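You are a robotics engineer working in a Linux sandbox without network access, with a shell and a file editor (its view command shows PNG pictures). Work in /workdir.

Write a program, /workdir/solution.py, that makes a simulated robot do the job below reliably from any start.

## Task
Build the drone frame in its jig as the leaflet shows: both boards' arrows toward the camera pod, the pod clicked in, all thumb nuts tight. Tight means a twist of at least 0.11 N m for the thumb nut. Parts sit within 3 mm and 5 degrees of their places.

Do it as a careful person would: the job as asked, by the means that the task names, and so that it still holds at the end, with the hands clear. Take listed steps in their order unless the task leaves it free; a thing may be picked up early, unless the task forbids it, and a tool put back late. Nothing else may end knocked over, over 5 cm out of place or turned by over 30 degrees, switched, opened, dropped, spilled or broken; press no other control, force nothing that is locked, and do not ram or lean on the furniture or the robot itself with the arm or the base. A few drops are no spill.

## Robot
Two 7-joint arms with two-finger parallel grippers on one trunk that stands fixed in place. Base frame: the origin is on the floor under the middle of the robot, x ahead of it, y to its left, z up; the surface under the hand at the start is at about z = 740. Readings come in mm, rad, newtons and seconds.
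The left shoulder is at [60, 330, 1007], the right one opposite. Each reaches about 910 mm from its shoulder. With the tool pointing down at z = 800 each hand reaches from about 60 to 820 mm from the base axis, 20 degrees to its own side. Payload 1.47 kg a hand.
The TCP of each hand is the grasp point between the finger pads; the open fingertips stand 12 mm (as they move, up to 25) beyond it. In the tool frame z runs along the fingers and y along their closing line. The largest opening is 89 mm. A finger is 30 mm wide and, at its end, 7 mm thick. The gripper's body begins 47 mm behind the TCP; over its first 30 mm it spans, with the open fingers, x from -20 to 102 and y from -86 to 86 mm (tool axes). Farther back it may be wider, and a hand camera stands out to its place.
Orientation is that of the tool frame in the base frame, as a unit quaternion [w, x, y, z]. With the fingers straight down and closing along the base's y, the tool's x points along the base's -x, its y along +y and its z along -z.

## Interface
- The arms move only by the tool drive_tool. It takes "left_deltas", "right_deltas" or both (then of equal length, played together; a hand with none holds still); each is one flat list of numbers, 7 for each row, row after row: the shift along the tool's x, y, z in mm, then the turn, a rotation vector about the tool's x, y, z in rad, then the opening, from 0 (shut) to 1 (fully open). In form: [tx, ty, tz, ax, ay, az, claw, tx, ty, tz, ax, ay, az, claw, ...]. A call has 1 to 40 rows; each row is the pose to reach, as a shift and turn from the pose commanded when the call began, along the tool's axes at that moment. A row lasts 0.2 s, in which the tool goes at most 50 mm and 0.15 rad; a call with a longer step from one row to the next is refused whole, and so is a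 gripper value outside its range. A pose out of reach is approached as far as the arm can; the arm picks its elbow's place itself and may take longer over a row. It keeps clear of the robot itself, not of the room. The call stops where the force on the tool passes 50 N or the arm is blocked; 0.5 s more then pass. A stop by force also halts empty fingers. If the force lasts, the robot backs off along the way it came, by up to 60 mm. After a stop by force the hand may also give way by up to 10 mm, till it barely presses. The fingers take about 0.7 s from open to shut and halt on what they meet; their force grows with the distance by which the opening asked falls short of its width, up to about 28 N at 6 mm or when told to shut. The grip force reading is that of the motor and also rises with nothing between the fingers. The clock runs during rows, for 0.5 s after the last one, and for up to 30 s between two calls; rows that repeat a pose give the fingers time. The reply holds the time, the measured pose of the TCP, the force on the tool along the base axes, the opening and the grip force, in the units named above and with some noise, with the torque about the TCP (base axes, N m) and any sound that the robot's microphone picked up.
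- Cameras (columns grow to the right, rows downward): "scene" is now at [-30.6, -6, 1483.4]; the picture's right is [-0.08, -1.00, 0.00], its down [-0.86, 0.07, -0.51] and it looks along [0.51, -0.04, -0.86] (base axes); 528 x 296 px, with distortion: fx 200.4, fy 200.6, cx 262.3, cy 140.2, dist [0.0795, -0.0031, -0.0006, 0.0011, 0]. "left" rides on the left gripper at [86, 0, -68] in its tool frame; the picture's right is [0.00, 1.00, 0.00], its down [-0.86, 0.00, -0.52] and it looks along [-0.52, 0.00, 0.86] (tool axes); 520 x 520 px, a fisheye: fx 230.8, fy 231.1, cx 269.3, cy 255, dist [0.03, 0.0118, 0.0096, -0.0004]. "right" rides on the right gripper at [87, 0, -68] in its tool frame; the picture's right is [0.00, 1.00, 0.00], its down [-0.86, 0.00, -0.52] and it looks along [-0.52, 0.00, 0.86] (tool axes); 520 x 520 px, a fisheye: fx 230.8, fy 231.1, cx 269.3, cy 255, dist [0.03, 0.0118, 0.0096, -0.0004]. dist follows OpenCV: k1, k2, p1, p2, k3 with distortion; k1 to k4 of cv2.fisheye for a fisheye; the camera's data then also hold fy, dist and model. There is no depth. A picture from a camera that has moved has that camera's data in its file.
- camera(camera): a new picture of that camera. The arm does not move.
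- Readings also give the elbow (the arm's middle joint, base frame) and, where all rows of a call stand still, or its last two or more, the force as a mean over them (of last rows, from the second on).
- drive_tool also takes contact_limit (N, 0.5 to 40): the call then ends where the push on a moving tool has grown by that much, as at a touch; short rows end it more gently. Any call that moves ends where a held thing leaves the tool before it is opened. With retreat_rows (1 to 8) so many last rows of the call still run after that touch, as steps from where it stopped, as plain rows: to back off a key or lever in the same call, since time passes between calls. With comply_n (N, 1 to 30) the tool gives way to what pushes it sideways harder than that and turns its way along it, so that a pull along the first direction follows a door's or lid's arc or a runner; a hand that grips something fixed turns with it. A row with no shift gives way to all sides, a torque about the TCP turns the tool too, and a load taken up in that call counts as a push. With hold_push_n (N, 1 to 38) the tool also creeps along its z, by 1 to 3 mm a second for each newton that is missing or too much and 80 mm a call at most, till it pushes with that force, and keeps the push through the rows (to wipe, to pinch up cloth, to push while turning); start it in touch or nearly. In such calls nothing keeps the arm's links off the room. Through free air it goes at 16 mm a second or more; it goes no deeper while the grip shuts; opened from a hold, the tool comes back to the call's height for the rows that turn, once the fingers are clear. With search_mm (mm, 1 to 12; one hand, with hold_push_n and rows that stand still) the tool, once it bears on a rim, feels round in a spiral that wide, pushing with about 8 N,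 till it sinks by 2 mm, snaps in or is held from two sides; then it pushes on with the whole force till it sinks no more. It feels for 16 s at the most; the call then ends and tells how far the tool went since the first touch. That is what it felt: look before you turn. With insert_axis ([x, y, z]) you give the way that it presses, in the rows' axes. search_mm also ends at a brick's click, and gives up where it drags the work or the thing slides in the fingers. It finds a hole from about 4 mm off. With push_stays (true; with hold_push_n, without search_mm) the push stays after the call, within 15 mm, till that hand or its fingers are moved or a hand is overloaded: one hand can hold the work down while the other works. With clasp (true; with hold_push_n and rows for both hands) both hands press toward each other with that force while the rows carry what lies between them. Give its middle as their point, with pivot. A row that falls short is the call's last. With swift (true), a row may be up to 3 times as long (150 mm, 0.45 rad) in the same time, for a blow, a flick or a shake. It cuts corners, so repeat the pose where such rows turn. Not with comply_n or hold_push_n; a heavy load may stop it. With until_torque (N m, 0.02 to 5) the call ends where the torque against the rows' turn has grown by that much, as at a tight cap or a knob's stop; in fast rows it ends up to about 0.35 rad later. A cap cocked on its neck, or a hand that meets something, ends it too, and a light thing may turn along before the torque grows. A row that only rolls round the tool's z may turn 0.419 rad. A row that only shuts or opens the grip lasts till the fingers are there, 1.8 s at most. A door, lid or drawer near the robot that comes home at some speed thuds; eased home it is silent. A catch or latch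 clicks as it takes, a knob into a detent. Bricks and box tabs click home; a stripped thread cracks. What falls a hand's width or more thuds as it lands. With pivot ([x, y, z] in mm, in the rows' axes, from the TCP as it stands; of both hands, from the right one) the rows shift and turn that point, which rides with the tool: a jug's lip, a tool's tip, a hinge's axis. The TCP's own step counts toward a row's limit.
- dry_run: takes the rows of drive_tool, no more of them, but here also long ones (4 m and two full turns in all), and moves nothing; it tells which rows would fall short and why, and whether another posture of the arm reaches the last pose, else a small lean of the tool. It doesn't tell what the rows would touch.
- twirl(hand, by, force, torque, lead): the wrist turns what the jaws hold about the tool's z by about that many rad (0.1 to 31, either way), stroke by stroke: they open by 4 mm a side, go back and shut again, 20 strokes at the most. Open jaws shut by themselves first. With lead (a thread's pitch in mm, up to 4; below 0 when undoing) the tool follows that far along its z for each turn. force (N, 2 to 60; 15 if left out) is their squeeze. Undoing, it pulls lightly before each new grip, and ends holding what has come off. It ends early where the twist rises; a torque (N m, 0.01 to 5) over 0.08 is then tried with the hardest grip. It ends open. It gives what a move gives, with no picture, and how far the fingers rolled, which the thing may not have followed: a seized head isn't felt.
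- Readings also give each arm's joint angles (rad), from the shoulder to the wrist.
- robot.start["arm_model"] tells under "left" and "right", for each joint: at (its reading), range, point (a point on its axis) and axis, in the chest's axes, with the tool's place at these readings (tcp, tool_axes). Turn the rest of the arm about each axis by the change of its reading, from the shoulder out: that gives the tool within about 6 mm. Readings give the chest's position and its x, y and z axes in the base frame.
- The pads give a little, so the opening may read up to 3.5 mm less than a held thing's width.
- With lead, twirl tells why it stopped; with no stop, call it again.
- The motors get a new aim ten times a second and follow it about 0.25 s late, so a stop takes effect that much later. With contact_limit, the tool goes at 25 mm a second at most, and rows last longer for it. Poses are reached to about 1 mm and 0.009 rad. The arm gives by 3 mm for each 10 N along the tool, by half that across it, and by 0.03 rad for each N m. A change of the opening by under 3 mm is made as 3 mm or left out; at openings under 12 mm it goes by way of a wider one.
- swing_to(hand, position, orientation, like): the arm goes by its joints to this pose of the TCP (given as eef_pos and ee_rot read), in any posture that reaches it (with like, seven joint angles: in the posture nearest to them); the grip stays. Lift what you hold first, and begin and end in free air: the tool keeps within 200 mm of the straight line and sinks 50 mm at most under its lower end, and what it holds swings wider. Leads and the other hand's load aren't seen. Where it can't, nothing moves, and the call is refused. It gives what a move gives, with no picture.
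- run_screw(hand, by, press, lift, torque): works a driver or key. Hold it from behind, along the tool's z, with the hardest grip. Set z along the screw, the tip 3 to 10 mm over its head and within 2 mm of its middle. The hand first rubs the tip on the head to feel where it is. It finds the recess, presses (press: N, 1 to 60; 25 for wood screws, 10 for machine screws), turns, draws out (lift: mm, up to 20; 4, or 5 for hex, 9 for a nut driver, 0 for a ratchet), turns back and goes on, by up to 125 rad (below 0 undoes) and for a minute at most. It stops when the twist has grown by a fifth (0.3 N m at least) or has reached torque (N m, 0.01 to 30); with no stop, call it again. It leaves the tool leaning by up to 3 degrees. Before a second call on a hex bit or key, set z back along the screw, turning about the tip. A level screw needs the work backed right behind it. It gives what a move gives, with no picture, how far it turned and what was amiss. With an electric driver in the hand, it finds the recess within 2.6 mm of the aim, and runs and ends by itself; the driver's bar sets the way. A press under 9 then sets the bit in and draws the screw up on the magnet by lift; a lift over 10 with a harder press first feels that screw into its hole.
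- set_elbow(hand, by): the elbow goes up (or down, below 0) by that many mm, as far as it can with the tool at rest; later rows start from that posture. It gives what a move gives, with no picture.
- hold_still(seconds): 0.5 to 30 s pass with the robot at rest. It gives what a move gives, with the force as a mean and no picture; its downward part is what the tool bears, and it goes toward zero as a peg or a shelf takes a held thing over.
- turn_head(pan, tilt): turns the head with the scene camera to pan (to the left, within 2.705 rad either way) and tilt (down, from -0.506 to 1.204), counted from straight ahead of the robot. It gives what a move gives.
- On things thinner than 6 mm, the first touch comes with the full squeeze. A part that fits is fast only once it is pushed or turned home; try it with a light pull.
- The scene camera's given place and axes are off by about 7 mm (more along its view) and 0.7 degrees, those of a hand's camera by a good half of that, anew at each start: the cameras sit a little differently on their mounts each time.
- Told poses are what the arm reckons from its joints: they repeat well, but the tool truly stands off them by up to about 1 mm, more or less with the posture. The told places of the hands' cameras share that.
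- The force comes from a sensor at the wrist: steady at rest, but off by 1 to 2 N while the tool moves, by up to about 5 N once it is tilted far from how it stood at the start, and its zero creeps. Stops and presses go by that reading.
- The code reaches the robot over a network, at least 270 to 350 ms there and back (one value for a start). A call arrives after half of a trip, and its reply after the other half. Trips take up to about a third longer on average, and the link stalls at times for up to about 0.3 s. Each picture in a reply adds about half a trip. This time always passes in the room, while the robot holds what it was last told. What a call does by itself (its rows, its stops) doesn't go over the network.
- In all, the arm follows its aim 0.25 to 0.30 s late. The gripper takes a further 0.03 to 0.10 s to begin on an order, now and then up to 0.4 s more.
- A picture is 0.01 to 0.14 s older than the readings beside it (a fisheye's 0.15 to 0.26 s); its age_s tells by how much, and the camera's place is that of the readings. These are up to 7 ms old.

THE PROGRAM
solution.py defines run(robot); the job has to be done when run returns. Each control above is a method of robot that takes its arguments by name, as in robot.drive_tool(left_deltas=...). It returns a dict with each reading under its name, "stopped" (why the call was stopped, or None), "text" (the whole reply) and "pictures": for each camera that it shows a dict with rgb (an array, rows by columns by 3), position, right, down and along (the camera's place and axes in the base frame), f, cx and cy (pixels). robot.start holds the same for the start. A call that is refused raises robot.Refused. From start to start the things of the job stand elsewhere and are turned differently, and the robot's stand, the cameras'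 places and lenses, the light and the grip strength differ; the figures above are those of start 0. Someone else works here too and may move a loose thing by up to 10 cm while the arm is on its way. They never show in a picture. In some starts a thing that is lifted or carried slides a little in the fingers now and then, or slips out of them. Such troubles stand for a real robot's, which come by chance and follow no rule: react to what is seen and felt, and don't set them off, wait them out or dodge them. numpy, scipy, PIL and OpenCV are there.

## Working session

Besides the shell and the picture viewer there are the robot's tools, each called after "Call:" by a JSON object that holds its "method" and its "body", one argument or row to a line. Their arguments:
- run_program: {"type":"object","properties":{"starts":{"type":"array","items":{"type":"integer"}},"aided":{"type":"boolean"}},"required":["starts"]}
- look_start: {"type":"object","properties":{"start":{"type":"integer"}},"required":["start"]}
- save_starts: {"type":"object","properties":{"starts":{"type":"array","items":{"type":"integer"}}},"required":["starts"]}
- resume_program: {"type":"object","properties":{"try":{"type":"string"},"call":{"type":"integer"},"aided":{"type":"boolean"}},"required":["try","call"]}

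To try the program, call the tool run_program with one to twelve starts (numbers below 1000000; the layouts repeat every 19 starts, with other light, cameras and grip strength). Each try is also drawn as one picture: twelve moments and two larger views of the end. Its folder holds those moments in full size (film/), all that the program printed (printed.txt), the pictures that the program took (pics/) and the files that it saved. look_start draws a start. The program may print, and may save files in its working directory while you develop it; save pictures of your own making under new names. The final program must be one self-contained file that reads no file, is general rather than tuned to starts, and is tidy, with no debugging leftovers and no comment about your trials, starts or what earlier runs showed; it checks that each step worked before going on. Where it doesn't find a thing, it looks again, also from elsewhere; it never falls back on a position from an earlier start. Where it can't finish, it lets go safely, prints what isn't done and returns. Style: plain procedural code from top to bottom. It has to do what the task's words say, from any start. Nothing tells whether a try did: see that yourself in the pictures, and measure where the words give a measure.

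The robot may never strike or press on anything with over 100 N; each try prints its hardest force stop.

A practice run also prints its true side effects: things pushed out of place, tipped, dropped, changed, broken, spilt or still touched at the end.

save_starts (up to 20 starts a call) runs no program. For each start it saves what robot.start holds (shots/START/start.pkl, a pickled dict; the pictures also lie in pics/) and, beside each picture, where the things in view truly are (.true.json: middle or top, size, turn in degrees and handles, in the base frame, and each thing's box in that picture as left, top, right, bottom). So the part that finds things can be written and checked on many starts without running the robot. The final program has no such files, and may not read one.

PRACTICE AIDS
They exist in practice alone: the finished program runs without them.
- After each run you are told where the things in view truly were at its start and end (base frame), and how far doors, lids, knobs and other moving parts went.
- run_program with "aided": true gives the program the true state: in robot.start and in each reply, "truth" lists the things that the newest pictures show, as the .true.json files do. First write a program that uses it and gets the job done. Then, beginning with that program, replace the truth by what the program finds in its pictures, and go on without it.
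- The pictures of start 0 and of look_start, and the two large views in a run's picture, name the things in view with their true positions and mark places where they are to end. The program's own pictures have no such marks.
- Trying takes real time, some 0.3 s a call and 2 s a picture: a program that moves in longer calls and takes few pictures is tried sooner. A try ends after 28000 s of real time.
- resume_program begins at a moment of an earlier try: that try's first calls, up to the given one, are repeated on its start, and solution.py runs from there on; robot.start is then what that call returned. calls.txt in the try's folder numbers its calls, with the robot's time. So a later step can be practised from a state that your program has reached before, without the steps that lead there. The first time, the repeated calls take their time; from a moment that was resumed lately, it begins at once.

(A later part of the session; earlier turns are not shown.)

```bash
cd /workdir; cat dev/s3_vision.py dev/s4_motion.py
```

```text
# ---------------------------------------------------------------- pictures

MOUNT = np.eye(4)               # a hand's camera in its tool frame, as it is told
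MOUNT[:3, :3] = [[0, -0.8563, -0.5165], [1, 0, 0], [0, -0.5165, 0.8563]]
MOUNT[:3, :3] = Rotation.from_matrix(MOUNT[:3, :3]).as_matrix()
MOUNT[:3, 3] = [86.55, 0, -68.0]


def tip_depth(width):
    """How far the fingertips stand beyond the TCP at this opening."""
    return np.interp(width, [0, 14, 27, 40, 54, 70, 89], [24.4, 24.9, 24.9, 24.0, 22.0, 18.3, 12.0])


def make_view(picture, hand, place, width):
    """A picture with its colours balanced on the white body of the gripper, and its camera."""
    rgb = np.asarray(picture["rgb"], np.float32)
    rows, columns = rgb.shape[:2]
    white = np.median(rgb[int(0.88 * rows):int(0.95 * rows), int(0.4 * columns):int(0.6 * columns)], (0, 1)) + 1
    rgb = rgb * (white.mean() / white)
    level = np.percentile(rgb[int(0.15 * rows):int(0.6 * rows):4, int(0.2 * columns):int(0.8 * columns):4], 70)
    tool = frame(place)
    axes = Rotation.from_matrix(np.array([picture["right"], picture["down"], picture["along"]]).T).as_matrix()
    tool[:3, :3] = axes @ MOUNT[:3, :3].T
    return {"rgb": (rgb * (180 / max(level, 20))).astype(np.float32), "hand": hand, "width": width,
            "tool": tool, "eye": tool @ STATE[hand]["mount"],
            "f": np.array([picture["f"], picture.get("fy", picture["f"])]),
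            "centre": np.array([picture["cx"], picture["cy"]]), "dist": np.array(picture["dist"], float)}


def lens(view, seen):
    """Pixels of points given in the camera's own axes."""
    off_axis = np.hypot(seen[..., 0], seen[..., 1]) + 1e-9
    angle = np.arctan2(off_axis, seen[..., 2])
    bent = angle * np.polyval(np.r_[view["dist"][::-1], 1], angle * angle)
    return seen[..., :2] * (bent / off_axis)[..., None] * view["f"] + view["centre"]


def project(view, points):
    return lens(view, carry(inverse(view["eye"]), points))


def rays(view, pixels):
    flat = (np.asarray(pixels, float) - view["centre"]) / view["f"]
    bent = np.linalg.norm(flat, axis=-1) + 1e-9
    angle = bent
    for _ in range(10):
        angle = bent / np.polyval(np.r_[view["dist"][::-1], 1], angle * angle)
    seen = np.concatenate([flat * (np.sin(angle) / bent)[..., None], np.cos(angle)[..., None]], -1)
    return seen @ view["eye"][:3, :3].T


def on_level(view, pixels, z):
    way, origin = rays(view, pixels), view["eye"][:3, 3]
    return origin + way * ((z - origin[2]) / np.minimum(way[..., 2], -1e-3))[..., None]


def sample(image, pixels):
    pixels = np.asarray(pixels, np.float32)
    return cv2.remap(image, pixels[..., 0], pixels[..., 1], cv2.INTER_CUBIC)


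def gripper_boxes(width):
    tip, half = tip_depth(width), width / 2
    boxes = [((-25, -110, -200), (46, 110, -44))]
    for sign in (1, -1):
        for x, y0, y1, z0, z1 in ((16, -0.3, 8.5, -44, tip - 1), (16, 0, 13, -44, tip - 17), (20, 2, 42, -60, tip - 38)):
            ys = sorted((sign * (half + y0), sign * (half + y1)))
            boxes.append(((-x, ys[0], z0), (x, ys[1], z1)))
    return np.array(boxes, float)


def in_sight(view, points, backdrop=False):
    """Which points are in the picture and not behind the gripper; with backdrop, nor in front of it."""
    to_tool = inverse(view["tool"])
    origin = carry(to_tool, view["eye"][:3, 3])
    way = carry(to_tool, points) - origin
    way = np.where(np.abs(way) < 1e-6, 1e-6, way)
    seen = np.linalg.norm(project(view, points) - np.array(view["rgb"].shape[1::-1]) / 2, axis=-1) < 0.485 * len(view["rgb"])
    for low, high in gripper_boxes(view["width"]):
        first, second = (low - origin) / way, (high - origin) / way
        enter, leave = np.minimum(first, second).max(-1), np.maximum(first, second).min(-1)
        seen &= ~((enter < leave) & (leave > 0) & ((enter < 1.01) | backdrop))
    return seen


def top_view(view, centre, size, scale):
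    """The picture laid out on a level square round centre: its colours, and the place of each pixel."""
    steps = (np.arange(int(size / scale)) - (int(size / scale) - 1) / 2) * scale
    places = np.stack(np.broadcast_arrays(centre[0] + steps[None], centre[1] + steps[:, None], centre[2]), -1)
    return sample(view["rgb"], project(view, places)), places


# ---------------------------------------------------------------- fitting a shape to edges

def inside(hull, points):
    """How far 2D points lie within a convex anticlockwise outline."""
    way = unit(np.roll(hull, -1, 0) - hull)
    offset = points[:, None] - hull
    return (way[:, 0] * offset[..., 1] - way[:, 1] * offset[..., 0]).min(1)


def shape_edges(shape, eye):
    """The edges of a shape as seen from eye, in its own frame: points, directions, outward normals, tones."""
    pieces, hulls = [], []
    for line in shape["rims"]:
        point, out = line["point"].copy(), np.cross(line["way"], [0, 0, 1.0])
        point[np.sum(out * (eye - point), 1) > 0, 2] -= line["depth"]
        if eye[2] > line["point"][0, 2]:
            pieces.append((point, line["way"], out, line["tone"], None))
    for number, (corners, tone) in enumerate(shape["solids"]):
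        middle = corners.mean(0)
        ahead = unit(middle - eye)
        across = unit(np.cross(ahead, [0.31, 0.57, 0.76]))
        axes = np.array([across, np.cross(ahead, across), ahead])
        seen = (corners - eye) @ axes.T
        flat = seen[:, :2] / seen[:, 2:] * np.linalg.norm(middle - eye)
        order = cv2.convexHull(flat.astype(np.float32), returnPoints=False)[:, 0]
        hulls.append((axes, np.linalg.norm(middle - eye), flat[order], middle))
        start, end = corners[order], corners[np.roll(order, -1)]
        total = np.r_[0, np.cumsum(np.linalg.norm(flat[np.roll(order, -1)] - flat[order], axis=1))]
        along = np.arange(0.5, total[-1], 1.3)
        side = np.searchsorted(total, along) - 1
        way = (end - start)[side]
        point = start[side] + way * ((along - total[side]) / np.diff(total)[side])[:, None]
        out = unit(np.cross(way, point - eye))
        pieces.append((point, unit(way), out * np.sign(np.sum(out * (point - middle), 1))[:, None], tone, number))
    result = []
    for point, way, out, tone, own in pieces:
        keep = np.ones(len(point), bool)
        for number, (axes, distance, hull, middle) in enumerate(hulls):
            seen = (point - eye) @ axes.T
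            if number != own and (own is not None or tone == "any"):
                keep &= inside(hull, seen[:, :2] / np.maximum(seen[:, 2:], 1) * distance) < -0.3
        result.append((point[keep], way[keep], out[keep], np.full(keep.sum(), tone, "U8")))
    return [np.concatenate(column) for column in zip(*result)]


def find_edges(view, shape, pose, reach):
    """For the visible edge points of a shape at pose: where the picture has that edge, within reach pixels."""
    point, way, out, tone = shape_edges(shape, carry(inverse(pose), view["eye"][:3, 3]))
    keep = in_sight(view, carry(pose, point), tone == "any") & in_sight(view, carry(pose, point + 1.5 * out), tone == "any")
    point, way, out, tone = point[keep], way[keep], out[keep], tone[keep]
    pixel = project(view, carry(pose, point))
    tangent = unit(project(view, carry(pose, point + 0.1 * way)) - pixel)
    normal = tangent[:, ::-1] * [1, -1]
    normal *= np.sign(np.sum(normal * (project(view, carry(pose, point + 0.1 * out)) - pixel), 1))[:, None]
    if not len(point):
        return {"point": point, "pixel": pixel, "normal": normal, "found": np.zeros(0, bool), "tone": tone, "strength": np.zeros(0)}
    steps = np.arange(-reach - 2.5, reach + 2.6, 0.5)
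    line = pixel[:, None] + steps[:, None] * normal[:, None]
    colours = sum(sample(view["rgb"], line + side * tangent[:, None]) for side in (-0.8, 0, 0.8)) / 3
    profiles = np.einsum("nsc,nkc->nsk", colours, np.array([TONES[t] for t in tone]))
    fall = np.max(-5 * ndimage.gaussian_filter1d(profiles, 1.4, axis=1, order=1, mode="nearest")[:, 4:-4], 2)
    steps = steps[4:-4]
    peak = (fall[:, 1:-1] >= fall[:, :-2]) & (fall[:, 1:-1] > fall[:, 2:])
    merit = np.sqrt(np.maximum(fall[:, 1:-1], 0)) * peak / (1 + (steps[1:-1] / (1.2 * reach)) ** 2)
    rows, best = np.arange(len(point)), merit.argmax(1) + 1
    before, top, after = fall[rows, best - 1], fall[rows, best], fall[rows, best + 1]
    offset = steps[best] + np.clip(0.25 * (before - after) / np.minimum(before - 2 * top + after, -1e-6), -0.5, 0.5)
    return {"point": point, "pixel": pixel + offset[:, None] * normal, "normal": normal, "tone": tone,
            "found": (merit.max(1) > 0) & (top > 9), "strength": top}


def misfit(view, edges, pose):
    """How many pixels each edge point of a shape at pose lies off the edge found for it."""
    return np.sum((project(view, carry(pose, edges["point"])) - edges["pixel"]) * edges["normal"], 1)


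def weighted_misfit(view, edges, pose):
    return misfit(view, edges, pose) * edges["found"] * np.clip(edges["strength"] / 30, 0.3, 1)


def robust_solve(residuals, start, spread, scale):
    """The numbers that make the residuals small, outliers aside, and stay near zero by their spread."""
    values, spread = np.array(start, float), np.array(spread, float)
    free = np.flatnonzero(spread > 0)
    for _ in range(4):
        now = residuals(values)
        slopes = np.stack([(residuals(values + 1e-4 * np.eye(len(values))[i]) - now) / 1e-4 for i in free], 1)
        weight = 1 / (1 + (now / scale) ** 2) ** 2 / (scale + 0.3) ** 2
        normal = slopes.T @ (slopes * weight[:, None]) + np.diag(spread[free] ** -2)
        values[free] -= np.linalg.solve(normal, slopes.T @ (weight * now) + values[free] / spread[free] ** 2)
    return values


def agreement(views, shape, pose):
    """The share of the shape's visible edge points that lie on an edge in the pictures, and their number."""
    hits = []
    for view in views:
        edges = find_edges(view, shape, pose, 2.0)
        hits.append(edges["found"] & (np.abs(misfit(view, edges, pose)) < 0.9))
    hits = np.concatenate(hits)
    return hits.sum() / max(len(hits), 1), len(hits)


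def fit(views, shape, guess, spread, reaches=(6, 4, 2.5, 1.5), axes=None):
    """The pose near guess at which the shape lies on the pictures' edges.

    spread is the doubt in the guess along and about the shape's own axes, or the given ones.
    """
    axes = guess if axes is None else axes
    rest, step = inverse(axes) @ guess, np.zeros(6)
    for reach in reaches:
        edges = [find_edges(view, shape, axes @ twist(step) @ rest, reach) for view in views]

        def residuals(values):
            pose = axes @ twist(values) @ rest
            return np.concatenate([weighted_misfit(view, found, pose) for view, found in zip(views, edges)])

        step = robust_solve(residuals, step, spread, 0.5 * reach)
    return axes @ twist(step) @ rest


# ---------------------------------------------------------------- moving

OPEN = 88.7                     # the largest opening
TABLE = 740.0
TRAVEL = TABLE + 125            # the TCP's height on the way: what it holds clears all on the table
WRIST = 247.0                   # from the TCP back to the wrist
REACH = 709.0                   # from the shoulder to the wrist
WRIST_STOP = 16 * DEG           # kept free at both ends of the wrist's one turn


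class GiveUp(Exception):
    """The job cannot be finished; the text says why."""


def begin(robot):
    STATE.clear()
    STATE.update(robot=robot, reading=robot.start, heard="", mounted=[], loose={kind: [] for kind in KIT}, failed=[], held=None)
    chest, axes = np.array(robot.start["chest position"]), np.array(robot.start["chest axes"])
    for hand in HANDS:
        STATE[hand] = {"aim": tool_pose(hand), "samples": 1, "opening": min(OPEN, width_of(hand)), "mount": MOUNT.copy(),
                       "shoulder": chest + np.array(robot.start["arm_model"][hand]["point"][0]) @ axes, "parked": False}


def call(name, **arguments):
    STATE["reading"] = getattr(STATE["robot"], name)(**arguments)
    STATE["heard"] += str(STATE["reading"].get("heard", ""))
    return STATE["reading"]


def tool_pose(hand):
    w, x, y, z = STATE["reading"][hand + "_ee_rot"]
    pose = frame(STATE["reading"][hand + "_eef_pos"])
    pose[:3, :3] = Rotation.from_quat([x, y, z, w]).as_matrix()
    return pose


def width_of(hand):
    return STATE["reading"][hand + "_gripper_width"]


def force_on(hand):
    return np.array(STATE["reading"][hand + "_contact_force"], float)


def wrist_of(tool):
    return tool[:3, 3] - WRIST * tool[:3, 2]


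def bearing(hand, place):
    way = place - STATE[hand]["shoulder"]
    return np.arctan2(way[1], way[0])


def heading_of(tool):
    return yaw_of(tool @ FLIP)


def turn_of(hand, tool):
    """How far the wrist is wound at this pose, from 0 at one of its stops to a full turn at the other."""
    return SIDE[hand] * (heading_of(tool) - bearing(hand, wrist_of(tool))) % (2 * np.pi)


def turn_now(hand):
    joint = STATE["reading"][hand + "_joint angles"][6] + np.pi
    return joint + wrap(turn_of(hand, STATE[hand]["aim"]) - joint)


def stretch(hand, tool):
    return np.linalg.norm(wrist_of(tool) - STATE[hand]["shoulder"])


def within_reach(hand, tool):
    return 230 < stretch(hand, tool) < REACH and WRIST_STOP < turn_of(hand, tool) < 2 * np.pi - WRIST_STOP


def raised(tool, height=TRAVEL):
    return shifted(tool, (0, 0, max(0.0, height - tool[2, 3])))


def wound(hand, place, turn, pitch=0.0):
    """The tool pointing down at place, with the wrist wound by turn."""
    return tool_at(place, bearing(hand, np.array(place, float)) + SIDE[hand] * turn, pitch)


def drive(hand, path, opening=None, **options):
    """Plays poses as the rows of one call, with one opening or one for each. True if they ran to the end."""
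    arm = STATE[hand]
    openings = np.broadcast_to(arm["opening"] if opening is None else opening, len(path))
    back, arm["opening"] = inverse(arm["aim"]), openings[-1]
    rows = [float(value) for pose, gap in zip(path, openings) for value in (*untwist(back @ pose), min(gap / OPEN, 1))]
    stopped = call("drive_tool", **{hand + "_deltas": rows}, **options)["stopped"]
    now = tool_pose(hand)
    if stopped and "line" in stopped:
        poses = [arm["aim"]] + path
        poses = [pose for start, end in zip(poses, poses[1:]) for pose in line(start, end, 0.25)]
        arm["aim"] = min(poses, key=lambda pose: np.linalg.norm(untwist(inverse(pose) @ now) * [1, 1, 1, 50, 50, 50]))
        arm["samples"] = 1
    elif stopped or "hold_push_n" in options:
        arm.update(aim=now, samples=1)
    else:
        arm["aim"] = path[-1]
    return not stopped


def line(start, end, step):
    """Poses from start to end, the short way round, at most step mm apart."""
    turn = untwist(inverse(start) @ end)[3:]
    count = int(max(1, np.ceil(np.linalg.norm(end[:3, 3] - start[:3, 3]) / step), np.ceil(np.linalg.norm(turn) / 0.14)))
    path = [start @ twist(np.r_[0, 0, 0, turn * i / count]) for i in range(1, count + 1)]
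    for i, pose in enumerate(path):
        pose[:3, 3] = start[:3, 3] + (end[:3, 3] - start[:3, 3]) * (i + 1) / count
    return path


def roll(start, angle, step=0.41, sink=0.0):
    """Poses that roll the tool round its z by angle, sinking along it by so much in all."""
    count = int(np.ceil(abs(angle) / step))
    return [start @ twist(np.array([0, 0, sink, 0, 0, angle]) * i / count) for i in range(1, count + 1)]


def go(hand, target, opening=None, step=45.0, rest=0, **options):
    return drive(hand, line(STATE[hand]["aim"], target, step) + [target] * rest, opening, **options)


def crossing(hand, start, end, turn):
    """Poses from start, where the wrist is wound by turn, to end, without passing the wrist's stops."""
    swing = wrap(bearing(hand, wrist_of(end)) - bearing(hand, wrist_of(start))) + SIDE[hand] * (turn_of(hand, end) - turn)
    count = int(max(1, np.ceil(np.linalg.norm(end[:3, 3] - start[:3, 3]) / 47)))
    spare = np.sign(swing) * max(0.0, abs(swing) - 0.13 * count)
    before, after = [], []
    if abs(spare) > 0.3 and tilt_of(start) < 0.02 and (start[0, 3] < end[0, 3] or tilt_of(end) >= 0.02):
        before = roll(start, -spare)
        start, swing = before[-1], swing - spare
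    elif abs(spare) > 0.3 and tilt_of(end) < 0.02:
        end, swing = end @ twist([0, 0, 0, 0, 0, spare]), swing - spare
        after = roll(end, -spare)
    swing += wrap(heading_of(end) - heading_of(start) - swing)
    leans = [untwist(frame(yaw=-heading_of(pose)) @ pose @ FLIP)[3:] for pose in (start, end)]
    count = int(max(count, np.ceil((abs(swing) + np.linalg.norm(leans[1] - leans[0])) / 0.145)))
    path = [frame(start[:3, 3] + (end[:3, 3] - start[:3, 3]) * part, heading_of(start) + swing * part)
            @ twist(np.r_[0, 0, 0, leans[0] + (leans[1] - leans[0]) * part]) @ FLIP for part in np.arange(1, count + 1) / count]
    return before + path + after


def route(hand, target):
    """Poses that lead to target: straight up to the travelling height, across, and straight down."""
    start = STATE[hand]["aim"]
    if apart(start[:3, 3], target[:3, 3]) < 12 and abs(turn_of(hand, target) - turn_now(hand)) < 0.15:
        return line(start, target, 30)
    top, over = raised(start), raised(target)
    rise = line(start, top, 30) if top[2, 3] > start[2, 3] + 1 else []
    fall = line(over, target, 30) if over[2, 3] > target[2, 3] + 1 else []
    return rise + crossing(hand, top if rise else start, over if fall else target, turn_now(hand)) + fall


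def arrived(hand):
    """Corrects the record of the commanded pose by the reading in free air. True if the two were close."""
    arm = STATE[hand]
    off = untwist(inverse(arm["aim"]) @ tool_pose(hand))
    close = np.linalg.norm(off[:3]) < 2.2 and np.linalg.norm(off[3:]) < 0.02
    arm["samples"] = arm["samples"] + 1 if close else 1
    arm["aim"] = arm["aim"] @ twist(off / arm["samples"])
    return close


def swing(hand, target):
    """Takes the arm by its joints to the travelling height over target, elbow up."""
    over = raised(target, TRAVEL + 60)
    x, y, z, w = Rotation.from_matrix(over[:3, :3]).as_quat()
    like = [-SIDE[hand] * bearing(hand, wrist_of(over)), 0.2, 0.0, 2.0, 0.0, 0.9, turn_of(hand, over) - np.pi]
    go(hand, raised(STATE[hand]["aim"], TRAVEL + 60))
    try:
        call("swing_to", hand=hand, position=over[:3, 3].tolist(), orientation=[w, x, y, z], like=[float(v) for v in like])
    except STATE["robot"].Refused:
        return
    STATE[hand].update(aim=tool_pose(hand), samples=1)


def fly(hand, target, opening=None):
    """Takes the tool to target through free air. True if it got there and no stop came between."""
    STATE[hand]["parked"] = False
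    for attempt in range(4):
        if attempt == 2:
            swing(hand, target)
        path = route(hand, target) + [target] * 2
        if not all(drive(hand, path[i:i + 40], opening) for i in range(0, len(path), 40)):
            return False
        if arrived(hand):
            return True
    return False


def park(hand):
    """Takes a hand out of the other one's way."""
    if not STATE[hand]["parked"]:
        place = STATE[hand]["shoulder"] + [330, SIDE[hand] * 170, -40]
        fly(hand, wound(hand, place, np.clip(turn_now(hand), 1.0, 5.2)))
        STATE[hand]["parked"] = True


def use(hand):
    park(HANDS[1 - HANDS.index(hand)])


def look(hand):
    call("hold_still", seconds=0.5)
    picture = STATE["robot"].camera(camera=hand)["pictures"][hand]
    return make_view(picture, hand, tool_pose(hand)[:3, 3], width_of(hand))
```

```bash
cd /workdir; cat dev/s5_jig.py dev/s6_parts.py
```

```text
# ---------------------------------------------------------------- the jig, and the cameras' mounts

# Colours as hue from, hue to (degrees), least saturation, least brightness.
COLOURS = {"blue": (200, 232, 0.42, 70), "orange": (18, 35, 0.5, 70), "red": (350, 22, 0.17, 90),
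           "purple": (250, 300, 0.27, 50), "yellow": (35, 66, 0.33, 80)}


def coloured(rgb, colour):
    low, high, saturation, brightness = COLOURS[colour]
    hsv = cv2.cvtColor(cv2.GaussianBlur(np.maximum(rgb, 0), (0, 0), 0.8), cv2.COLOR_RGB2HSV)
    return ((hsv[..., 0] - low) % 360 < (high - low) % 360) & (hsv[..., 1] > saturation) & (hsv[..., 2] > brightness)


def blobs(view, colour, z, least, most):
    """Patches of a colour whose area on the level z is between least and most: their pixels and middles."""
    count, labels = cv2.connectedComponents(coloured(view["rgb"], colour).astype(np.uint8))
    found = []
    for number, window in enumerate(ndimage.find_objects(labels), 1):
        pixels = np.argwhere(labels[window] == number)[:, ::-1] + [window[1].start, window[0].start]
        middle, right, below = on_level(view, pixels.mean(0) + [[0, 0], [1, 0], [0, 1]], z)
        area = len(pixels) * np.linalg.norm(np.cross(right - middle, below - middle))
        if least < area < most and len(pixels) > 5 and apart(middle, view["eye"][:3, 3]) < 1.6 * (view["eye"][2, 3] - z):
            found.append({"pixels": pixels, "middle": middle, "area": area})
    return found


def jig_in(view):
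    """The jig's rough pose from its four blue pads and the orange clips for the pod, or None."""
    z = TABLE + 13
    pads = np.array([blob["middle"] for blob in blobs(view, "blue", z, 450, 1700)]).reshape(-1, 3)
    corners = at_height(polar(135.0, DIAGONALS), 0)
    for first in pads:
        for second in pads:
            pose = frame((first + second) / 2, np.arctan2(*(first - second)[1::-1]) - DIAGONALS[0])
            gaps = np.linalg.norm(carry(pose, corners)[:, None] - pads, axis=2).min(1)
            if np.sort(gaps)[2] < 16 and max(gaps[0], gaps[2]) < 16:
                colours, places = top_view(view, pose[:3, 3], 240, 1.0)
                clips = carry(inverse(pose), places[coloured(colours, "orange")])
                votes = [np.sum(np.linalg.norm(clips[:, :2] - polar(80.0, k * np.pi / 2), axis=1) < 40) for k in range(4)]
                if max(votes) > 40:
                    return pose @ frame(yaw=np.argmax(votes) * np.pi / 2)
    return None


def find_jig():
    start = STATE["robot"].start
    for hand in HANDS:
        if hand in start["pictures"]:
            jig = jig_in(make_view(start["pictures"][hand], hand, start[hand + "_eef_pos"], start[hand + "_gripper_width"]))
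            if jig is not None:
                return jig
    for hand, x, y in (("left", 450, 50), ("left", 600, 150), ("right", 450, -150), ("right", 600, -100)):
        use(hand)
        fly(hand, wound(hand, (x, y, TABLE + 270), 0.7), OPEN)
        jig = jig_in(look(hand))
        if jig is not None:
            return jig
    raise GiveUp("the jig was not found")


def nearest_place(hand, place, limit):
    """The place, drawn toward the shoulder as far as needed to lie within limit of it."""
    shoulder, place = STATE[hand]["shoulder"], np.array(place, float)
    place[:2] = shoulder[:2] + (place[:2] - shoulder[:2]) * min(1.0, limit / apart(place, shoulder))
    return place


def calibrate(hand, views):
    """Finds how the camera sits on its mount, and the jig, from views of the jig's pads. True if they agree."""
    jig, values = STATE["jig"], np.zeros(12)

    def remounted(values):
        return [dict(view, eye=view["tool"] @ MOUNT @ twist(values[:6])) for view in views]

    def residuals(values):
        pose = jig @ twist(values[6:])
        return np.concatenate([weighted_misfit(view, found, pose) for view, found in zip(remounted(values), edges)])

    for reach in (14, 10, 7, 4, 2.5, 1.5):
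        edges = [find_edges(view, SHAPES["jig"], jig @ twist(values[6:]), reach) for view in remounted(values)]
        values = robust_solve(residuals, values, [5, 5, 6, 0.008, 0.008, 0.008, 15, 15, 5, 0, 0, 0.1], 0.5 * reach)
    jig = jig @ twist(values[6:])
    share, count = agreement(remounted(values), SHAPES["jig"], jig)
    note('calibrate', hand, values[:3], values[3:6] * 1e3, pp(jig), share, count)  # dev
    if share < 0.7 or count < 80 * len(views):
        return False
    STATE[hand]["mount"], STATE["jig"] = MOUNT @ twist(values[:6]), jig
    for view in views:
        view["eye"] = view["tool"] @ STATE[hand]["mount"]
    return True


def study_jig(hand):
    """Looks at the jig from all round and calibrates the hand's camera on it."""
    stands = [(40, 0, 150), (115, 16, 135), (180, -20, 150), (245, 0, 115), (320, 14, 160)]
    views = []
    for attempt in range(2):
        for turn, pitch, height in stands[::-1] if turn_now(hand) > np.pi else stands:
            place = nearest_place(hand, STATE["jig"][:3, 3] + [-15, SIDE[hand] * 25, height + 25 * attempt], 620)
            if fly(hand, wound(hand, place, turn * DEG, pitch * DEG), OPEN):
                views.append(look(hand))
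        if len(views) > 3 and calibrate(hand, views):
            return
    raise GiveUp("the %s camera could not be calibrated on the jig" % hand)


# ---------------------------------------------------------------- finding the parts

def spots(views, colour, z, least, most):
    """The places of patches of a colour that lie about the height z, each from all the views that show it."""
    lines = [(number, view["eye"][:3, 3], unit(blob["middle"] - view["eye"][:3, 3]))
             for number, view in enumerate(views) for blob in blobs(view, colour, z, least, most)]
    lines.sort(key=lambda line: line[2][2])

    def meeting(group):
        across = [np.eye(3) - np.outer(way, way) for _, _, way in group]
        normal = sum(across) + np.diag([0, 0, 0.01])
        return np.linalg.solve(normal, sum(a @ line[1] for a, line in zip(across, group)) + [0, 0, 0.01 * z])

    def miss(line, place):
        return np.linalg.norm(np.cross(place - line[1], line[2]))

    places = []
    while lines:
        group, rest = lines[:1], []
        for line in lines[1:]:
            place = meeting(group + [line])
            fits = abs(place[2] - z) < 22 and all(miss(other, place) < 1.5 + 0.07 * np.sqrt(most) for other in group + [line])
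            (group if fits and all(line[0] != other[0] for other in group) else rest).append(line)
        places.append(meeting(group))
        lines = rest
    return places


def matches(view, kind, z, turns):
    """The poses at which a flat part on the level z fits the edges of one view best."""
    scale, eye = 1.5, view["eye"][:3, 3]
    point, _, out, tone = shape_edges(SHAPES[kind], np.array([0, 0, 1000.0]))
    chosen = np.linspace(0, len(point) - 1, 70).astype(int)
    centre = eye + 0.35 * (eye[2] - z) * view["eye"][:3, 2]
    colours, places = top_view(view, (centre[0], centre[1], z + point[:, 2].mean()), 2.2 * (eye[2] - z) + 100, scale)
    seen = cv2.erode(in_sight(view, places).astype(np.float32), np.ones((5, 5)))
    answers = {}
    for name in set(tone):
        down, right = np.gradient(cv2.GaussianBlur(colours @ np.float32(TONES[name][0]), (0, 0), 0.8))
        strength = np.hypot(down, right) + 1e-6
        for k in range(16):
            along = -(right * np.cos(k * np.pi / 8) + down * np.sin(k * np.pi / 8)) / strength
            answer = np.maximum(np.abs(along) if name == "any" else along, 0) ** 6 * strength / (strength + 3) * seen
            answers[name, k] = np.pad(cv2.GaussianBlur(answer.astype(np.float32), (0, 0), 0.8), 60)
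    size, yaws, scores = len(seen), np.arange(0, 2 * np.pi / turns - 0.01, 5 * DEG), []
    for yaw in yaws:
        offsets = np.round(turned(point[chosen, :2], yaw) / scale).astype(int) + 60
        ways = np.round((np.arctan2(out[chosen, 1], out[chosen, 0]) + yaw) * 8 / np.pi).astype(int) % 16
        scores.append(sum(answers[name, k][y:y + size, x:x + size] for name, k, (x, y) in zip(tone[chosen], ways, offsets)))
    best, poses = np.max(scores, 0), []
    for _ in range(3):
        row, column = np.unravel_index(best.argmax(), best.shape)
        poses.append((best[row, column] / 70, frame((*places[row, column, :2], z), yaws[np.argmax([s[row, column] for s in scores])])))
        best[max(0, row - 20):row + 20, max(0, column - 20):column + 20] = 0
    return poses


def best_views(views, place, size, count=4):
    """The views that show the surroundings of a place best."""
    ring = place + at_height(circle(size, count=8), 0)
    costs = [np.linalg.norm(view["eye"][:3, 3] - place) + apart(view["eye"][:3, 3], place) + 500 * np.mean(~in_sight(view, ring))
             for view in views]
    return [views[i] for i in np.argsort(costs)[:count] if costs[i] < min(min(costs) + 220, 640)]


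def arm_guesses(views, motor):
    """For an arm with this motor and each of several tilts: the pose that puts its beam on the darkest stripe."""
    stripes = np.array([[x - 113.43, y, -15] for x in np.arange(-2, 92, 8) for y in (-3, 3, -14, 14)])
    greys = [cv2.GaussianBlur(view["rgb"].mean(2), (0, 0), 1) for view in views]
    guesses = []
    for roll, pitch in ((0, 0), (0, -6), (0, 6), (0, -12), (0, -20), (0, 12), (-22, 0), (22, 0)):
        poses = [frame(motor, yaw) @ twist([0, 0, 0, roll * DEG, pitch * DEG, 0]) for yaw in np.arange(0, 360, 2) * DEG]
        points, scores = np.array([carry(pose, stripes) for pose in poses]), 0
        for view, grey in zip(views, greys):
            values = sample(grey, project(view, points)).reshape(len(poses), -1, 4)
            contrast = np.clip(values[..., 2:].min(2) - values[..., :2].max(2), -10, 40)
            scores = scores + np.sum(contrast * in_sight(view, points).reshape(values.shape).all(2), 1)
        guesses.append(poses[scores.argmax()] @ frame((-113.43, 0, -19)))
    return [guess for guess in guesses if guess[2, 3] > TABLE - 10]


def middle_of(kind, pose):
    return carry(pose, KIT[kind]["middle"])


def on_table(place):
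    x, y, z = place - STATE["jig"][:3, 3]
    return -228 < x < (250 if abs(y) < 260 else 340) and abs(y) < 640 and -25 < z < 45


def on_frame(kind, place):
    """Whether a part of this kind at place would be a piece of the frame that is being built."""
    x, y, _ = carry(inverse(STATE["jig"]), place)
    if "plate" in kind:
        return np.hypot(x, y) < 60
    return any(apart((x, y), middle_of(kind, seat)) < 15 for other, seat in STATE["mounted"] if other == kind)


def rough_poses(kind, views):
    """For each thing in the views that might be a part of this kind: the poses that are worth a fit."""
    if kind == "motor arm":
        motors = [motor for motor in spots(views, "red", TABLE + 28, 420, 1400) if on_table(motor)]
        return [arm_guesses(best_views(views, motor, 25), motor) for motor in motors if best_views(views, motor, 25)]
    if kind == "camera pod":
        return [[frame(place - [0, 0, 16], yaw) for yaw in np.arange(12) * np.pi / 6]
                for place in spots(views, "orange", TABLE + 20, 700, 4200)]
    if kind == "spacer":
        return [[frame(place - [0, 0, 14])] for place in spots(views, "purple", TABLE + 16, 60, 520)]
    if kind == "thumb nut":
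        return [[frame(place - [0, 0, 6])] for place in spots(views, "yellow", TABLE + 8, 70, 450)]
    found = [match for view in views for match in matches(view, kind, TABLE + 11, 4 if kind == "middle plate" else 1)]
    found = [pose for score, pose in sorted(found, key=lambda match: -match[0]) if score > 0.25 and not on_frame(kind, pose[:3, 3])]
    turns = (0, 1, 2, 3) if "controller" in kind else (0,)
    return [[pose @ frame(yaw=turn * np.pi / 2) for turn in turns] for pose in found[:8]]


def refine(kind, guess, views):
    """The pose near guess that fits the best of the views, and how well it does: from 0 to 1, or -1 out of sight."""
    views = best_views(views, middle_of(kind, guess), KIT[kind]["size"])
    if not views:
        return guess, -1.0
    pose = fit(views, SHAPES[kind], guess, KIT[kind]["doubt"])
    share, count = agreement(views, SHAPES[kind], pose)
    return pose, share * min(1.0, count / (3.0 * KIT[kind]["size"]))


def sightings(kind, views):
    """The poses of the loose parts of a kind that the views show, the surest first."""
    found, parts = [], []
    for guesses in rough_poses(kind, views):
        guesses = [pose for pose in guesses if on_table(middle_of(kind, pose)) and not on_frame(kind, middle_of(kind, pose))]
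        if guesses and all(apart(middle_of(kind, guesses[0]), middle_of(kind, pose)) > 6 or share < 0.7 for pose, share in found):
            found.append(max((refine(kind, guess, views) for guess in guesses), key=lambda result: result[1]))
    for pose, share in sorted(found, key=lambda result: -result[1]):
        if share < KIT[kind]["sure"] or any(apart(middle_of(kind, pose), middle_of(kind, other)) < 9 for other in parts):
            continue
        if kind != "middle plate" or all(refine("top plate", pose @ frame(yaw=a - np.pi / 4), views)[1] < 0.8 for a in DIAGONALS):
            parts.append(pose)
    return parts


def missing(kind):
    """How many parts of a kind are not on the frame yet."""
    return len(KIT[kind]["seats"]) - sum(other == kind for other, _ in STATE["mounted"])


def update(kind, views):
    """Brings the list of the loose parts of a kind up to date with new views."""
    fresh = sightings(kind, views) if missing(kind) else []
    kept = [pose for pose in STATE["loose"][kind] if not 0 <= refine(kind, pose, views)[1] < 0.45
            and all(apart(middle_of(kind, pose), middle_of(kind, other)) > 9 for other in fresh)]
    STATE["loose"][kind] = (fresh + kept)[:missing(kind) + (len(KIT[kind]["seats"]) > 1)]


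def survey(hand, attempt):
    """Looks over the hand's own side of the table, from other places at each attempt."""
    use(hand)
    turn, views = np.clip(turn_now(hand), 0.6, 2 * np.pi - 0.6), []
    for x, y in ((200, 200), (150, 360), (0, 330), (-110, 250))[::-1 if attempt % 2 else 1] + ((0, 40),) * (attempt > 0):
        place = STATE["jig"][:3, 3] + [x - 35 * attempt, SIDE[hand] * (y + (0, -70, 110)[attempt % 3]), 165]
        if fly(hand, wound(hand, nearest_place(hand, place, 670), turn), OPEN):
            views.append(look(hand))
    for kind in KIT:
        if attempt == 0 or KIT[kind]["tall"] or len(STATE["loose"][kind]) < missing(kind):
            update(kind, views)
    note('survey', hand, {k[:8]: [pp(p) for p in v] for k, v in STATE['loose'].items() if v})  # dev
```

```bash
cd /workdir; cat dev/s7_plan.py; cat dev/log.py dev/offline.py dev/data.py dev/lg.py dev/viz.py dev/t16.py
```

```text
# ---------------------------------------------------------------- planning a grasp

NEVER = 1000.0                  # the cost of what cannot be done
RIM = TABLE + 15                # no tray, rack or peg stands higher


def cloud_of(kind):
    """Points over a part's surface, in its own frame."""
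    points = [line["point"][::3] for line in SHAPES[kind]["rims"]]
    for corners, _ in SHAPES[kind]["solids"]:
        points += [corners[::2]] if len(corners) > 40 else [corners, (corners[:, None] + corners[::5]).reshape(-1, 3) / 2]
    return np.vstack(points + [[[113.43, 0, 38]]] * (kind == "motor arm"))


CLOUDS = {kind: cloud_of(kind) for kind in KIT}
BOLTS = np.array([(*polar(radius, a), z) for a in DIAGONALS for radius, top in ((OUTER, 51), (INNER, 31)) for z in range(top, 0, -10)])


def loose_points(but):
    """Points on all the loose parts but the one at the pose given."""
    return np.vstack([np.zeros((1, 3))] + [carry(pose, CLOUDS[kind]) for kind in KIT for pose in STATE["loose"][kind] if pose is not but])


def obstacles(but=None):
    built = np.vstack([BOLTS] + [carry(seat, CLOUDS[kind]) for kind, seat in STATE["mounted"]])
    return np.vstack([loose_points(but), carry(STATE["frame"], built)])


def pose_cost(hand, tool, widths, points):
    """What speaks against a pose of the tool with its jaws round a part: reach, the wrist's stops, things in the way."""
    if not within_reach(hand, raised(tool)):
        return NEVER
    boxes = np.vstack([gripper_boxes(widths[1]), gripper_boxes(widths[0])[[1, 4]], [((46, -30, -200), (106, 30, -52))]])
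    near = carry(inverse(tool), points[np.abs(points - tool[:3, 3]).max(1) < 125])[:, None]
    gap = np.linalg.norm(np.maximum(0, np.maximum(boxes[:, 0] - near, near - boxes[:, 1])), axis=2).min(initial=99.0)
    body = np.array([(-20, 86, -47), (46, 86, -47), (106, 25, -55), (16, widths[1] / 2 + 42, -15)])
    body = carry(tool, np.vstack([body, body * [1, -1, 1]])) - STATE["jig"][:3, 3]
    leaflet = np.max((body[:, 0] - 230 - 0.45 * body[:, 2]) * (np.abs(body[:, 1]) < 270))
    return (NEVER * (gap < 0.3) + 0.6 * max(0.0, 6 - gap) + 0.5 * max(0.0, leaflet) + (tilt_of(tool) / 0.3) ** 2
            + max(0.0, stretch(hand, tool) - 680) / 20 + 4 * max(0.0, abs(turn_of(hand, tool) - np.pi) - 2.7))


def lowest_tip(tool, width):
    return carry(tool, [(x, y, tip_depth(width)) for x in (-15, 15) for y in (-width / 2 - 7, width / 2 + 7)])[:, 2].min()


def floor_under(part, place):
    """The height of the table, a tray or the jig's plate under a part at place, whichever it may lie on."""
    jig = STATE["jig"]
    if np.abs(carry(inverse(jig), place)[:2]).max() < 120:
        return jig[2, 3] - 2.5
    underside = carry(part, carry(inverse(part), place) * [1, 1, 0])[2]
    return jig[2, 3] - (12.5 if underside < jig[2, 3] - 9.5 else 7.0)


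def grasp_pose(part, grip):
    """The tool's pose for a grip, raised as far as the fingertips need to clear the floor, or the rims if they can."""
    tips, width = grip["tips"], grip["widths"][0]
    tool = part @ tool_at((grip["x"], 0, tips[0] + 10 * abs(grip["lean"])), grip["yaw"], grip["lean"]) @ frame((0, 0, -tip_depth(width)))
    floor = RIM if tips[1] > 16 else floor_under(part, carry(tool, (0, 0, 24)))
    return shifted(tool, (0, 0, max(0.0, floor + 0.7 - lowest_tip(tool, width))))


def tip_height(tool, part, grip):
    """How far above a part's underside the fingertips end where they hold it."""
    reach = 13 if grip["tips"][1] < 4 else 0
    return carry(inverse(part) @ tool, [(x, 0, tip_depth(grip["widths"][0])) for x in (-reach, reach)])[:, 2].min()


def clutter_map(view, kind, part):
    """How sharply the picture changes at each pixel, without the part's own edges."""
    slopes = np.gradient(cv2.GaussianBlur(view["rgb"], (0, 0), 1.0), axis=(0, 1))
    clutter = np.clip(np.hypot(*slopes).max(2) - 2.0, 0, 6).astype(np.float32)
    for pixel in project(view, carry(part, shape_edges(SHAPES[kind], carry(inverse(part), view["eye"][:3, 3]))[0])):
        cv2.circle(clutter, tuple(np.round(pixel).astype(int).tolist()), 4, 0, -1)
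    return clutter


def clutter_cost(tool, widths, maps):
    """How many edges, of rims and the like, the pictures show where the fingertips come down and shut."""
    if not maps or lowest_tip(tool, widths[0]) > RIM:
        return 0.0
    xs, ys = np.meshgrid(np.arange(-17, 18, 2.0), np.arange(widths[0] / 2 + 2, widths[1] / 2 + 10, 1.5))
    points = carry(tool, np.stack([np.r_[xs, xs], np.r_[ys, -ys], np.full((2 * len(xs), 18), tip_depth(widths[0]))], -1))
    points[..., 2] = RIM - 3
    return 5 * np.mean([sample(clutter, project(view, points)).mean() for view, clutter in maps])


def alike(kind, pose):
    """The poses in which a part lies just as it does in this one."""
    return [pose @ frame(yaw=2 * np.pi * k / KIT[kind]["turns"]) for k in range(KIT[kind]["turns"])]


def grasps(kind, part, views=()):
    """All ways to take a loose part, the cheapest first."""
    points, maps, found = obstacles(part), [(view, clutter_map(view, kind, part)) for view in views], []
    for hand in HANDS:
        for grip in GRIPS[kind]:
            ways = []
            for pose in alike(kind, part):
                tool = grasp_pose(pose, grip)
                cost = grip["cost"] + pose_cost(hand, tool, grip["widths"], points) + 0.7 * STATE[hand]["parked"]
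                if cost < NEVER:
                    cost += clutter_cost(tool, grip["widths"], maps) + 0.1 * abs(turn_of(hand, tool) - turn_now(hand))
                    cost += 3 * max(0.0, tip_height(tool, pose, grip) - grip["tips"][1] + 1) + (tool[2, 1] / 0.08) ** 2
                    cost += 5 * sum(apart(tool[:3, 3], other[:3, 3]) < 6 and abs(tool[:3, 1] @ other[:3, 1]) > 0.95
                                    for other in STATE["failed"])
                    ways.append({"kind": kind, "hand": hand, "grip": grip, "part": pose, "tool": tool, "cost": cost,
                                 "held": inverse(tool) @ pose})
            found += sorted(ways, key=lambda way: way["cost"])[:1]
    return sorted(found, key=lambda way: way["cost"])


def release_pose(plan, target):
    """The tool's pose with the held part at target, or as much above it as the fingertips need."""
    tool = target @ inverse(plan["held"])
    floor = target[2, 3] if plan["seat"] is None else STATE["frame"][2, 3] + KIT[plan["kind"]]["floor"]
    return shifted(tool, (0, 0, max(0.0, floor + 0.7 - lowest_tip(tool, plan["grip"]["widths"][0]))))


def cheapest(ways, target, seat, points):
    """The plan made of the way to take a part that brings it to target most easily, or None."""
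    best = None
    for way in ways:
        if (best is None or way["cost"] < best["cost"]) and (seat is None or way["grip"]["firm"]):
            for pose in alike(way["kind"], target):
                plan = dict(way, seat=seat, target=inverse(STATE["frame"]) @ pose)
                plan["cost"] += pose_cost(way["hand"], release_pose(plan, pose), way["grip"]["widths"], points)
                if plan["cost"] < (best["cost"] if best else NEVER):
                    best = plan
    return best


def blocked(kind, target, part):
    """Whether another loose part lies where this one would come down."""
    points = loose_points(part)
    points = points[np.abs(points - middle_of(kind, target)).max(1) < 100]
    return bool(len(points)) and np.linalg.norm(carry(target, CLOUDS[kind])[:, None, :2] - points[:, :2], axis=2).min() < 5


def resting_places(kind, part):
    """Free poses that both hands reach, to put a part down at: on the jig's plate or on the table before it."""
    small = KIT[kind]["size"] < 30
    places = [(-86, 0, -2.5)] * small + [(-172, 0, -12.5), (-172, 45, -12.5), (-172, -45, -12.5)] + [(86, 0, -2.5)] * small
    yaws = (0,) if KIT[kind]["turns"] > 1 else (0, 45, 90, 135, 180, 225, 270, 315) if small else (75, 90, 105, 255, 270, 285)
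    poses = [frame(STATE["jig"][:3, 3] + place, yaw * DEG) @ frame(np.multiply(KIT[kind]["middle"], (-1, -1, 0)))
             for place in places for yaw in yaws]
    return [pose for pose in poses if not blocked(kind, pose, part)][:len(yaws) + 1]


def plan_for(kind, part, seat, views=()):
    """How to bring a loose part to a seat: at once, or by way of a resting place if that is much easier. Or None."""
    ways, points, target = grasps(kind, part, views), obstacles(part), STATE["frame"] @ seat
    if not ways or blocked(kind, target, part):
        return None
    best = cheapest(ways, target, seat, points)
    for place in resting_places(kind, part):
        if best is None or best["cost"] > ways[0]["cost"] + 8:
            first, second = cheapest(ways, place, None, points), cheapest(grasps(kind, place), target, seat, points)
            if first and second and (best is None or first["cost"] + second["cost"] + 8 < best["cost"]):
                best = dict(first, cost=first["cost"] + second["cost"] + 8)
    return best


def next_task(kind):
    """The plan, loose part and free seat to do next: the hardest seat, with the part that suits it best. Or None."""
    tasks = []
    for seat in KIT[kind]["seats"]:
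        if not any(seat is taken for _, taken in STATE["mounted"]):
            options = [(plan_for(kind, part, seat), part, seat) for part in STATE["loose"][kind]]
            tasks += sorted([task for task in options if task[0]], key=lambda task: task[0]["cost"])[:1]
    return max(tasks, key=lambda task: task[0]["cost"], default=None)


import pickle as _pickle, time as _time
np.set_printoptions(precision=2, suppress=True, linewidth=200)
_LOG = []
class _Logged:
    def __init__(self, robot):
        self._r = robot; self.start = robot.start; self.Refused = robot.Refused; self.n = 0
    def __getattr__(self, name):
        def f(**kw):
            import sys
            fr = sys._getframe(1); stack = []
            while fr is not None and len(stack) < 9:
                stack.append(fr.f_code.co_name); fr = fr.f_back
            t0 = _time.time()
            try:
                r = getattr(self._r, name)(**kw)
            except self._r.Refused as e:
                _LOG.append(dict(name=name, kw=kw, refused=str(e), stack=stack)); raise
            self.n += 1
            e = dict(name=name, kw=kw, stack=stack, n=self.n, real=_time.time() - t0, wall=_time.time(), reply={k: v for k, v in r.items() if k != 'pictures'})
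            if name == 'camera':
                h = kw['camera']; p = dict(r['pictures'][h])
                p['png'] = cv2.imencode('.png', np.ascontiguousarray(p.pop('rgb')), [cv2.IMWRITE_PNG_COMPRESSION, 1])[1]
                e['picture'] = p
                if h in STATE:
                    e['place'] = tool_pose(h)[:3, 3]; e['width'] = width_of(h); e['mount'] = STATE[h]['mount'].copy()
                    e['jig'] = STATE.get('jig')
            _LOG.append(e)
            return r
        return f
def note(*a):
    r = STATE.get('robot')
    print('[%s %.0fs]' % (getattr(r, 'n', '?'), STATE['reading'].get('t', 0)), *[np.round(x, 2) if isinstance(x, (float, np.floating, np.ndarray)) else x for x in a])
def keep(**kw):
    _LOG.append(dict(name='keep', n=STATE['robot'].n, **kw))
def pp(T):
    return '(%.1f %.1f %.1f | %.1f t%.1f)' % (*T[:3, 3], np.degrees(yaw_of(T)), np.degrees(tilt_of(T)))
_run = run
def run(robot):
    t = _time.time()
    try:
        _run(_Logged(robot))
    finally:
        _pickle.dump(_LOG, open('log.pkl', 'wb'))
        print('real %.0f s, began %s' % (_time.time() - t, _time.strftime('%H:%M:%S', _time.gmtime(t))))

np.set_printoptions(precision=2, suppress=True, linewidth=200)
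def note(*a):
    print(*[np.round(x, 2) if isinstance(x, (float, np.floating, np.ndarray)) else x for x in a])
def keep(**kw):
    pass
def pp(T):
    return '(%.1f %.1f %.1f | %.1f t%.1f)' % (*T[:3, 3], np.degrees(yaw_of(T)), np.degrees(tilt_of(T)))
import pickle, cv2, json, glob, numpy as np, sys
sys.path.insert(0,'/workdir/dev')
RUNS = sorted(glob.glob('/workdir/runs/014_start*')+glob.glob('/workdir/runs/015_start*')+glob.glob('/workdir/runs/016_start*'), key=lambda r:int(r.split('start')[1])%19)
def start_of(run): return int(run.rstrip('/').split('start')[1])
def survey(L, run):
    log = pickle.load(open(run + '/log.pkl', 'rb')); views = []
    cams=[e for e in log if e['name']=='camera' and 'place' in e]
    for h in ('left','right'):
        m=[e['mount'] for e in cams if e['kw']['camera']==h]
        L.STATE.setdefault(h, {})['mount'] = m[-1] if m else L.MOUNT
    for e in cams:
        h = e['kw']['camera']; p = dict(e['picture']); p['rgb'] = cv2.imdecode(p['png'], 1)
        v=L.make_view(p, h, e['place'], e['width']); v['n']=e['n']; v['stack']=e['stack']; views.append(v)
    L.STATE['jig']=cams[-1]['jig']; L.STATE['views']=views
    return views
PODS={3:(300,-216,-94),14:(550,-315,-95),0:(386,-219,113),2:(433,-278,-90),4:(500,-320,4),5:(605,-335,82),6:(527,-217,-106),7:(430,-179,84),8:(487,-250,63),16:(510,-236,-45),18:(575,-259,109)}
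def truth(layout):
    seen={}
    for c in ('scene','left','right'):
        for t in json.load(open(f'/workdir/shots/{layout}/pics/000_{c}.true.json'))['things']:
            seen[(t['name'],tuple(t['centre']))]=t
    out=[(t['name'],np.array(t['centre']),t['yaw'],t['tilt'],t['foot_top_z'][0]) for t in seen.values()]
    if layout in PODS and not any(o[0]=='camera pod' for o in out):
        out.append(('camera pod',np.array([*PODS[layout][:2],766.]),PODS[layout][2],0,745))
    if layout==5: out.append(('spacer',np.array([832,-217,754.]),0,0,740))
    if layout==18: out.append(('spacer',np.array([793,-123,754.]),0,0,740))
    return out
import pickle, cv2, numpy as np
np.set_printoptions(precision=2, suppress=True, linewidth=200)
def load(L, run):
    log = pickle.load(open(run + '/log.pkl', 'rb')); views = {}
    for e in log:
        if e['name'] == 'camera' and 'place' in e:
            h = e['kw']['camera']; p = dict(e['picture']); p['rgb'] = cv2.imdecode(p['png'], 1)
            L.STATE.setdefault(h, {})['mount'] = e['mount']
            views[e['n']] = L.make_view(p, h, e['place'], e['width'])
    return log, views
def pp(T):
    import lib as L
    return '(%.1f %.1f %.1f | %.1f t%.1f)' % (*T[:3, 3], np.degrees(L.yaw_of(T)), np.degrees(L.tilt_of(T)))
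import cv2, numpy as np
def draw(L, view, items, crop=None, sc=3, reach=2.0):
    im=np.clip(view['rgb'],0,255).astype(np.uint8)[:,:,::-1]
    allp=[]
    im=cv2.resize(im,None,fx=sc,fy=sc,interpolation=cv2.INTER_CUBIC)
    for kind,pose in items:
        sh=L.SHAPES[kind] if isinstance(kind,str) else kind
        e=L.find_edges(view,sh,pose,reach)
        if not len(e['point']): continue
        p=L.project(view,L.carry(pose,e['point'])); m=np.abs(L.misfit(view,e,pose)); allp.append(p)
        for q,f,mm in zip(p,e['found'],m):
            cv2.circle(im,tuple(np.round((q+0.5)*sc-0.5).astype(int)),1,(0,255,0) if f and mm<0.9 else (0,0,255),-1)
    if crop and allp:
        p=np.vstack(allp); c=(p.min(0)+p.max(0))/2; c=np.clip(c,crop/2,520-crop/2)
        x,y=((c-crop/2)*sc).astype(int); im=im[y:y+int(crop*sc),x:x+int(crop*sc)]
    return im
def sheet(ims,cols,out,size=None):
    if size: ims=[cv2.resize(i,(size,size),interpolation=cv2.INTER_AREA) for i in ims]
    H=max(i.shape[0] for i in ims); W=max(i.shape[1] for i in ims)
    ims=[np.pad(i,((0,H-i.shape[0]),(0,W-i.shape[1]),(0,0))) for i in ims]
    while len(ims)%cols: ims.append(ims[0]*0)
    cv2.imwrite(out,np.vstack([np.hstack(ims[i:i+cols]) for i in range(0,len(ims),cols)]))
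import lib as L, data, viz, cv2, numpy as np, sys, time, pickle
from multiprocessing import Pool
class R: pass
def setup(run):
    lay=data.start_of(run)%19
    r=R(); r.start=pickle.load(open(f'/workdir/shots/{lay}/start.pkl','rb')); L.begin(r)
    vs=[v for v in data.survey(L,run) if 'orbit' not in v['stack']]; L.STATE['frame']=L.STATE['jig']
    for k in L.KIT: L.update(k,[v for v in vs if v['hand']==('left' if 'arm' in k or 'plate' in k else 'right')])
    return vs
def one(run):
    vs=setup(run); s='L%d %s'%(data.start_of(run)%19,[len(v) for v in L.STATE['loose'].values()]); t0=time.time()
    for k in L.KIT:
        s+=' |'
        while L.missing(k) and L.STATE['loose'][k]:
            t=L.next_task(k)
            if t is None: s+=' NONE'; break
            plan,part,seat=t
            lean=abs(np.degrees(plan['grip']['lean']))
            s+=' %s%s%.0f'%(plan['hand'][0].upper(),('/%.0f:'%lean if lean>1 else ''),plan['cost'])+('*' if plan['seat'] is None else '')+('' if plan['grip']['firm'] else 'm')
            L.STATE['loose'][k]=[p for p in L.STATE['loose'][k] if p is not part]; L.STATE['mounted'].append((k,seat))
    return s+' %.0fs'%(time.time()-t0)
if __name__=='__main__':
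    print('\n'.join(Pool(2).map(one,data.RUNS)))
```

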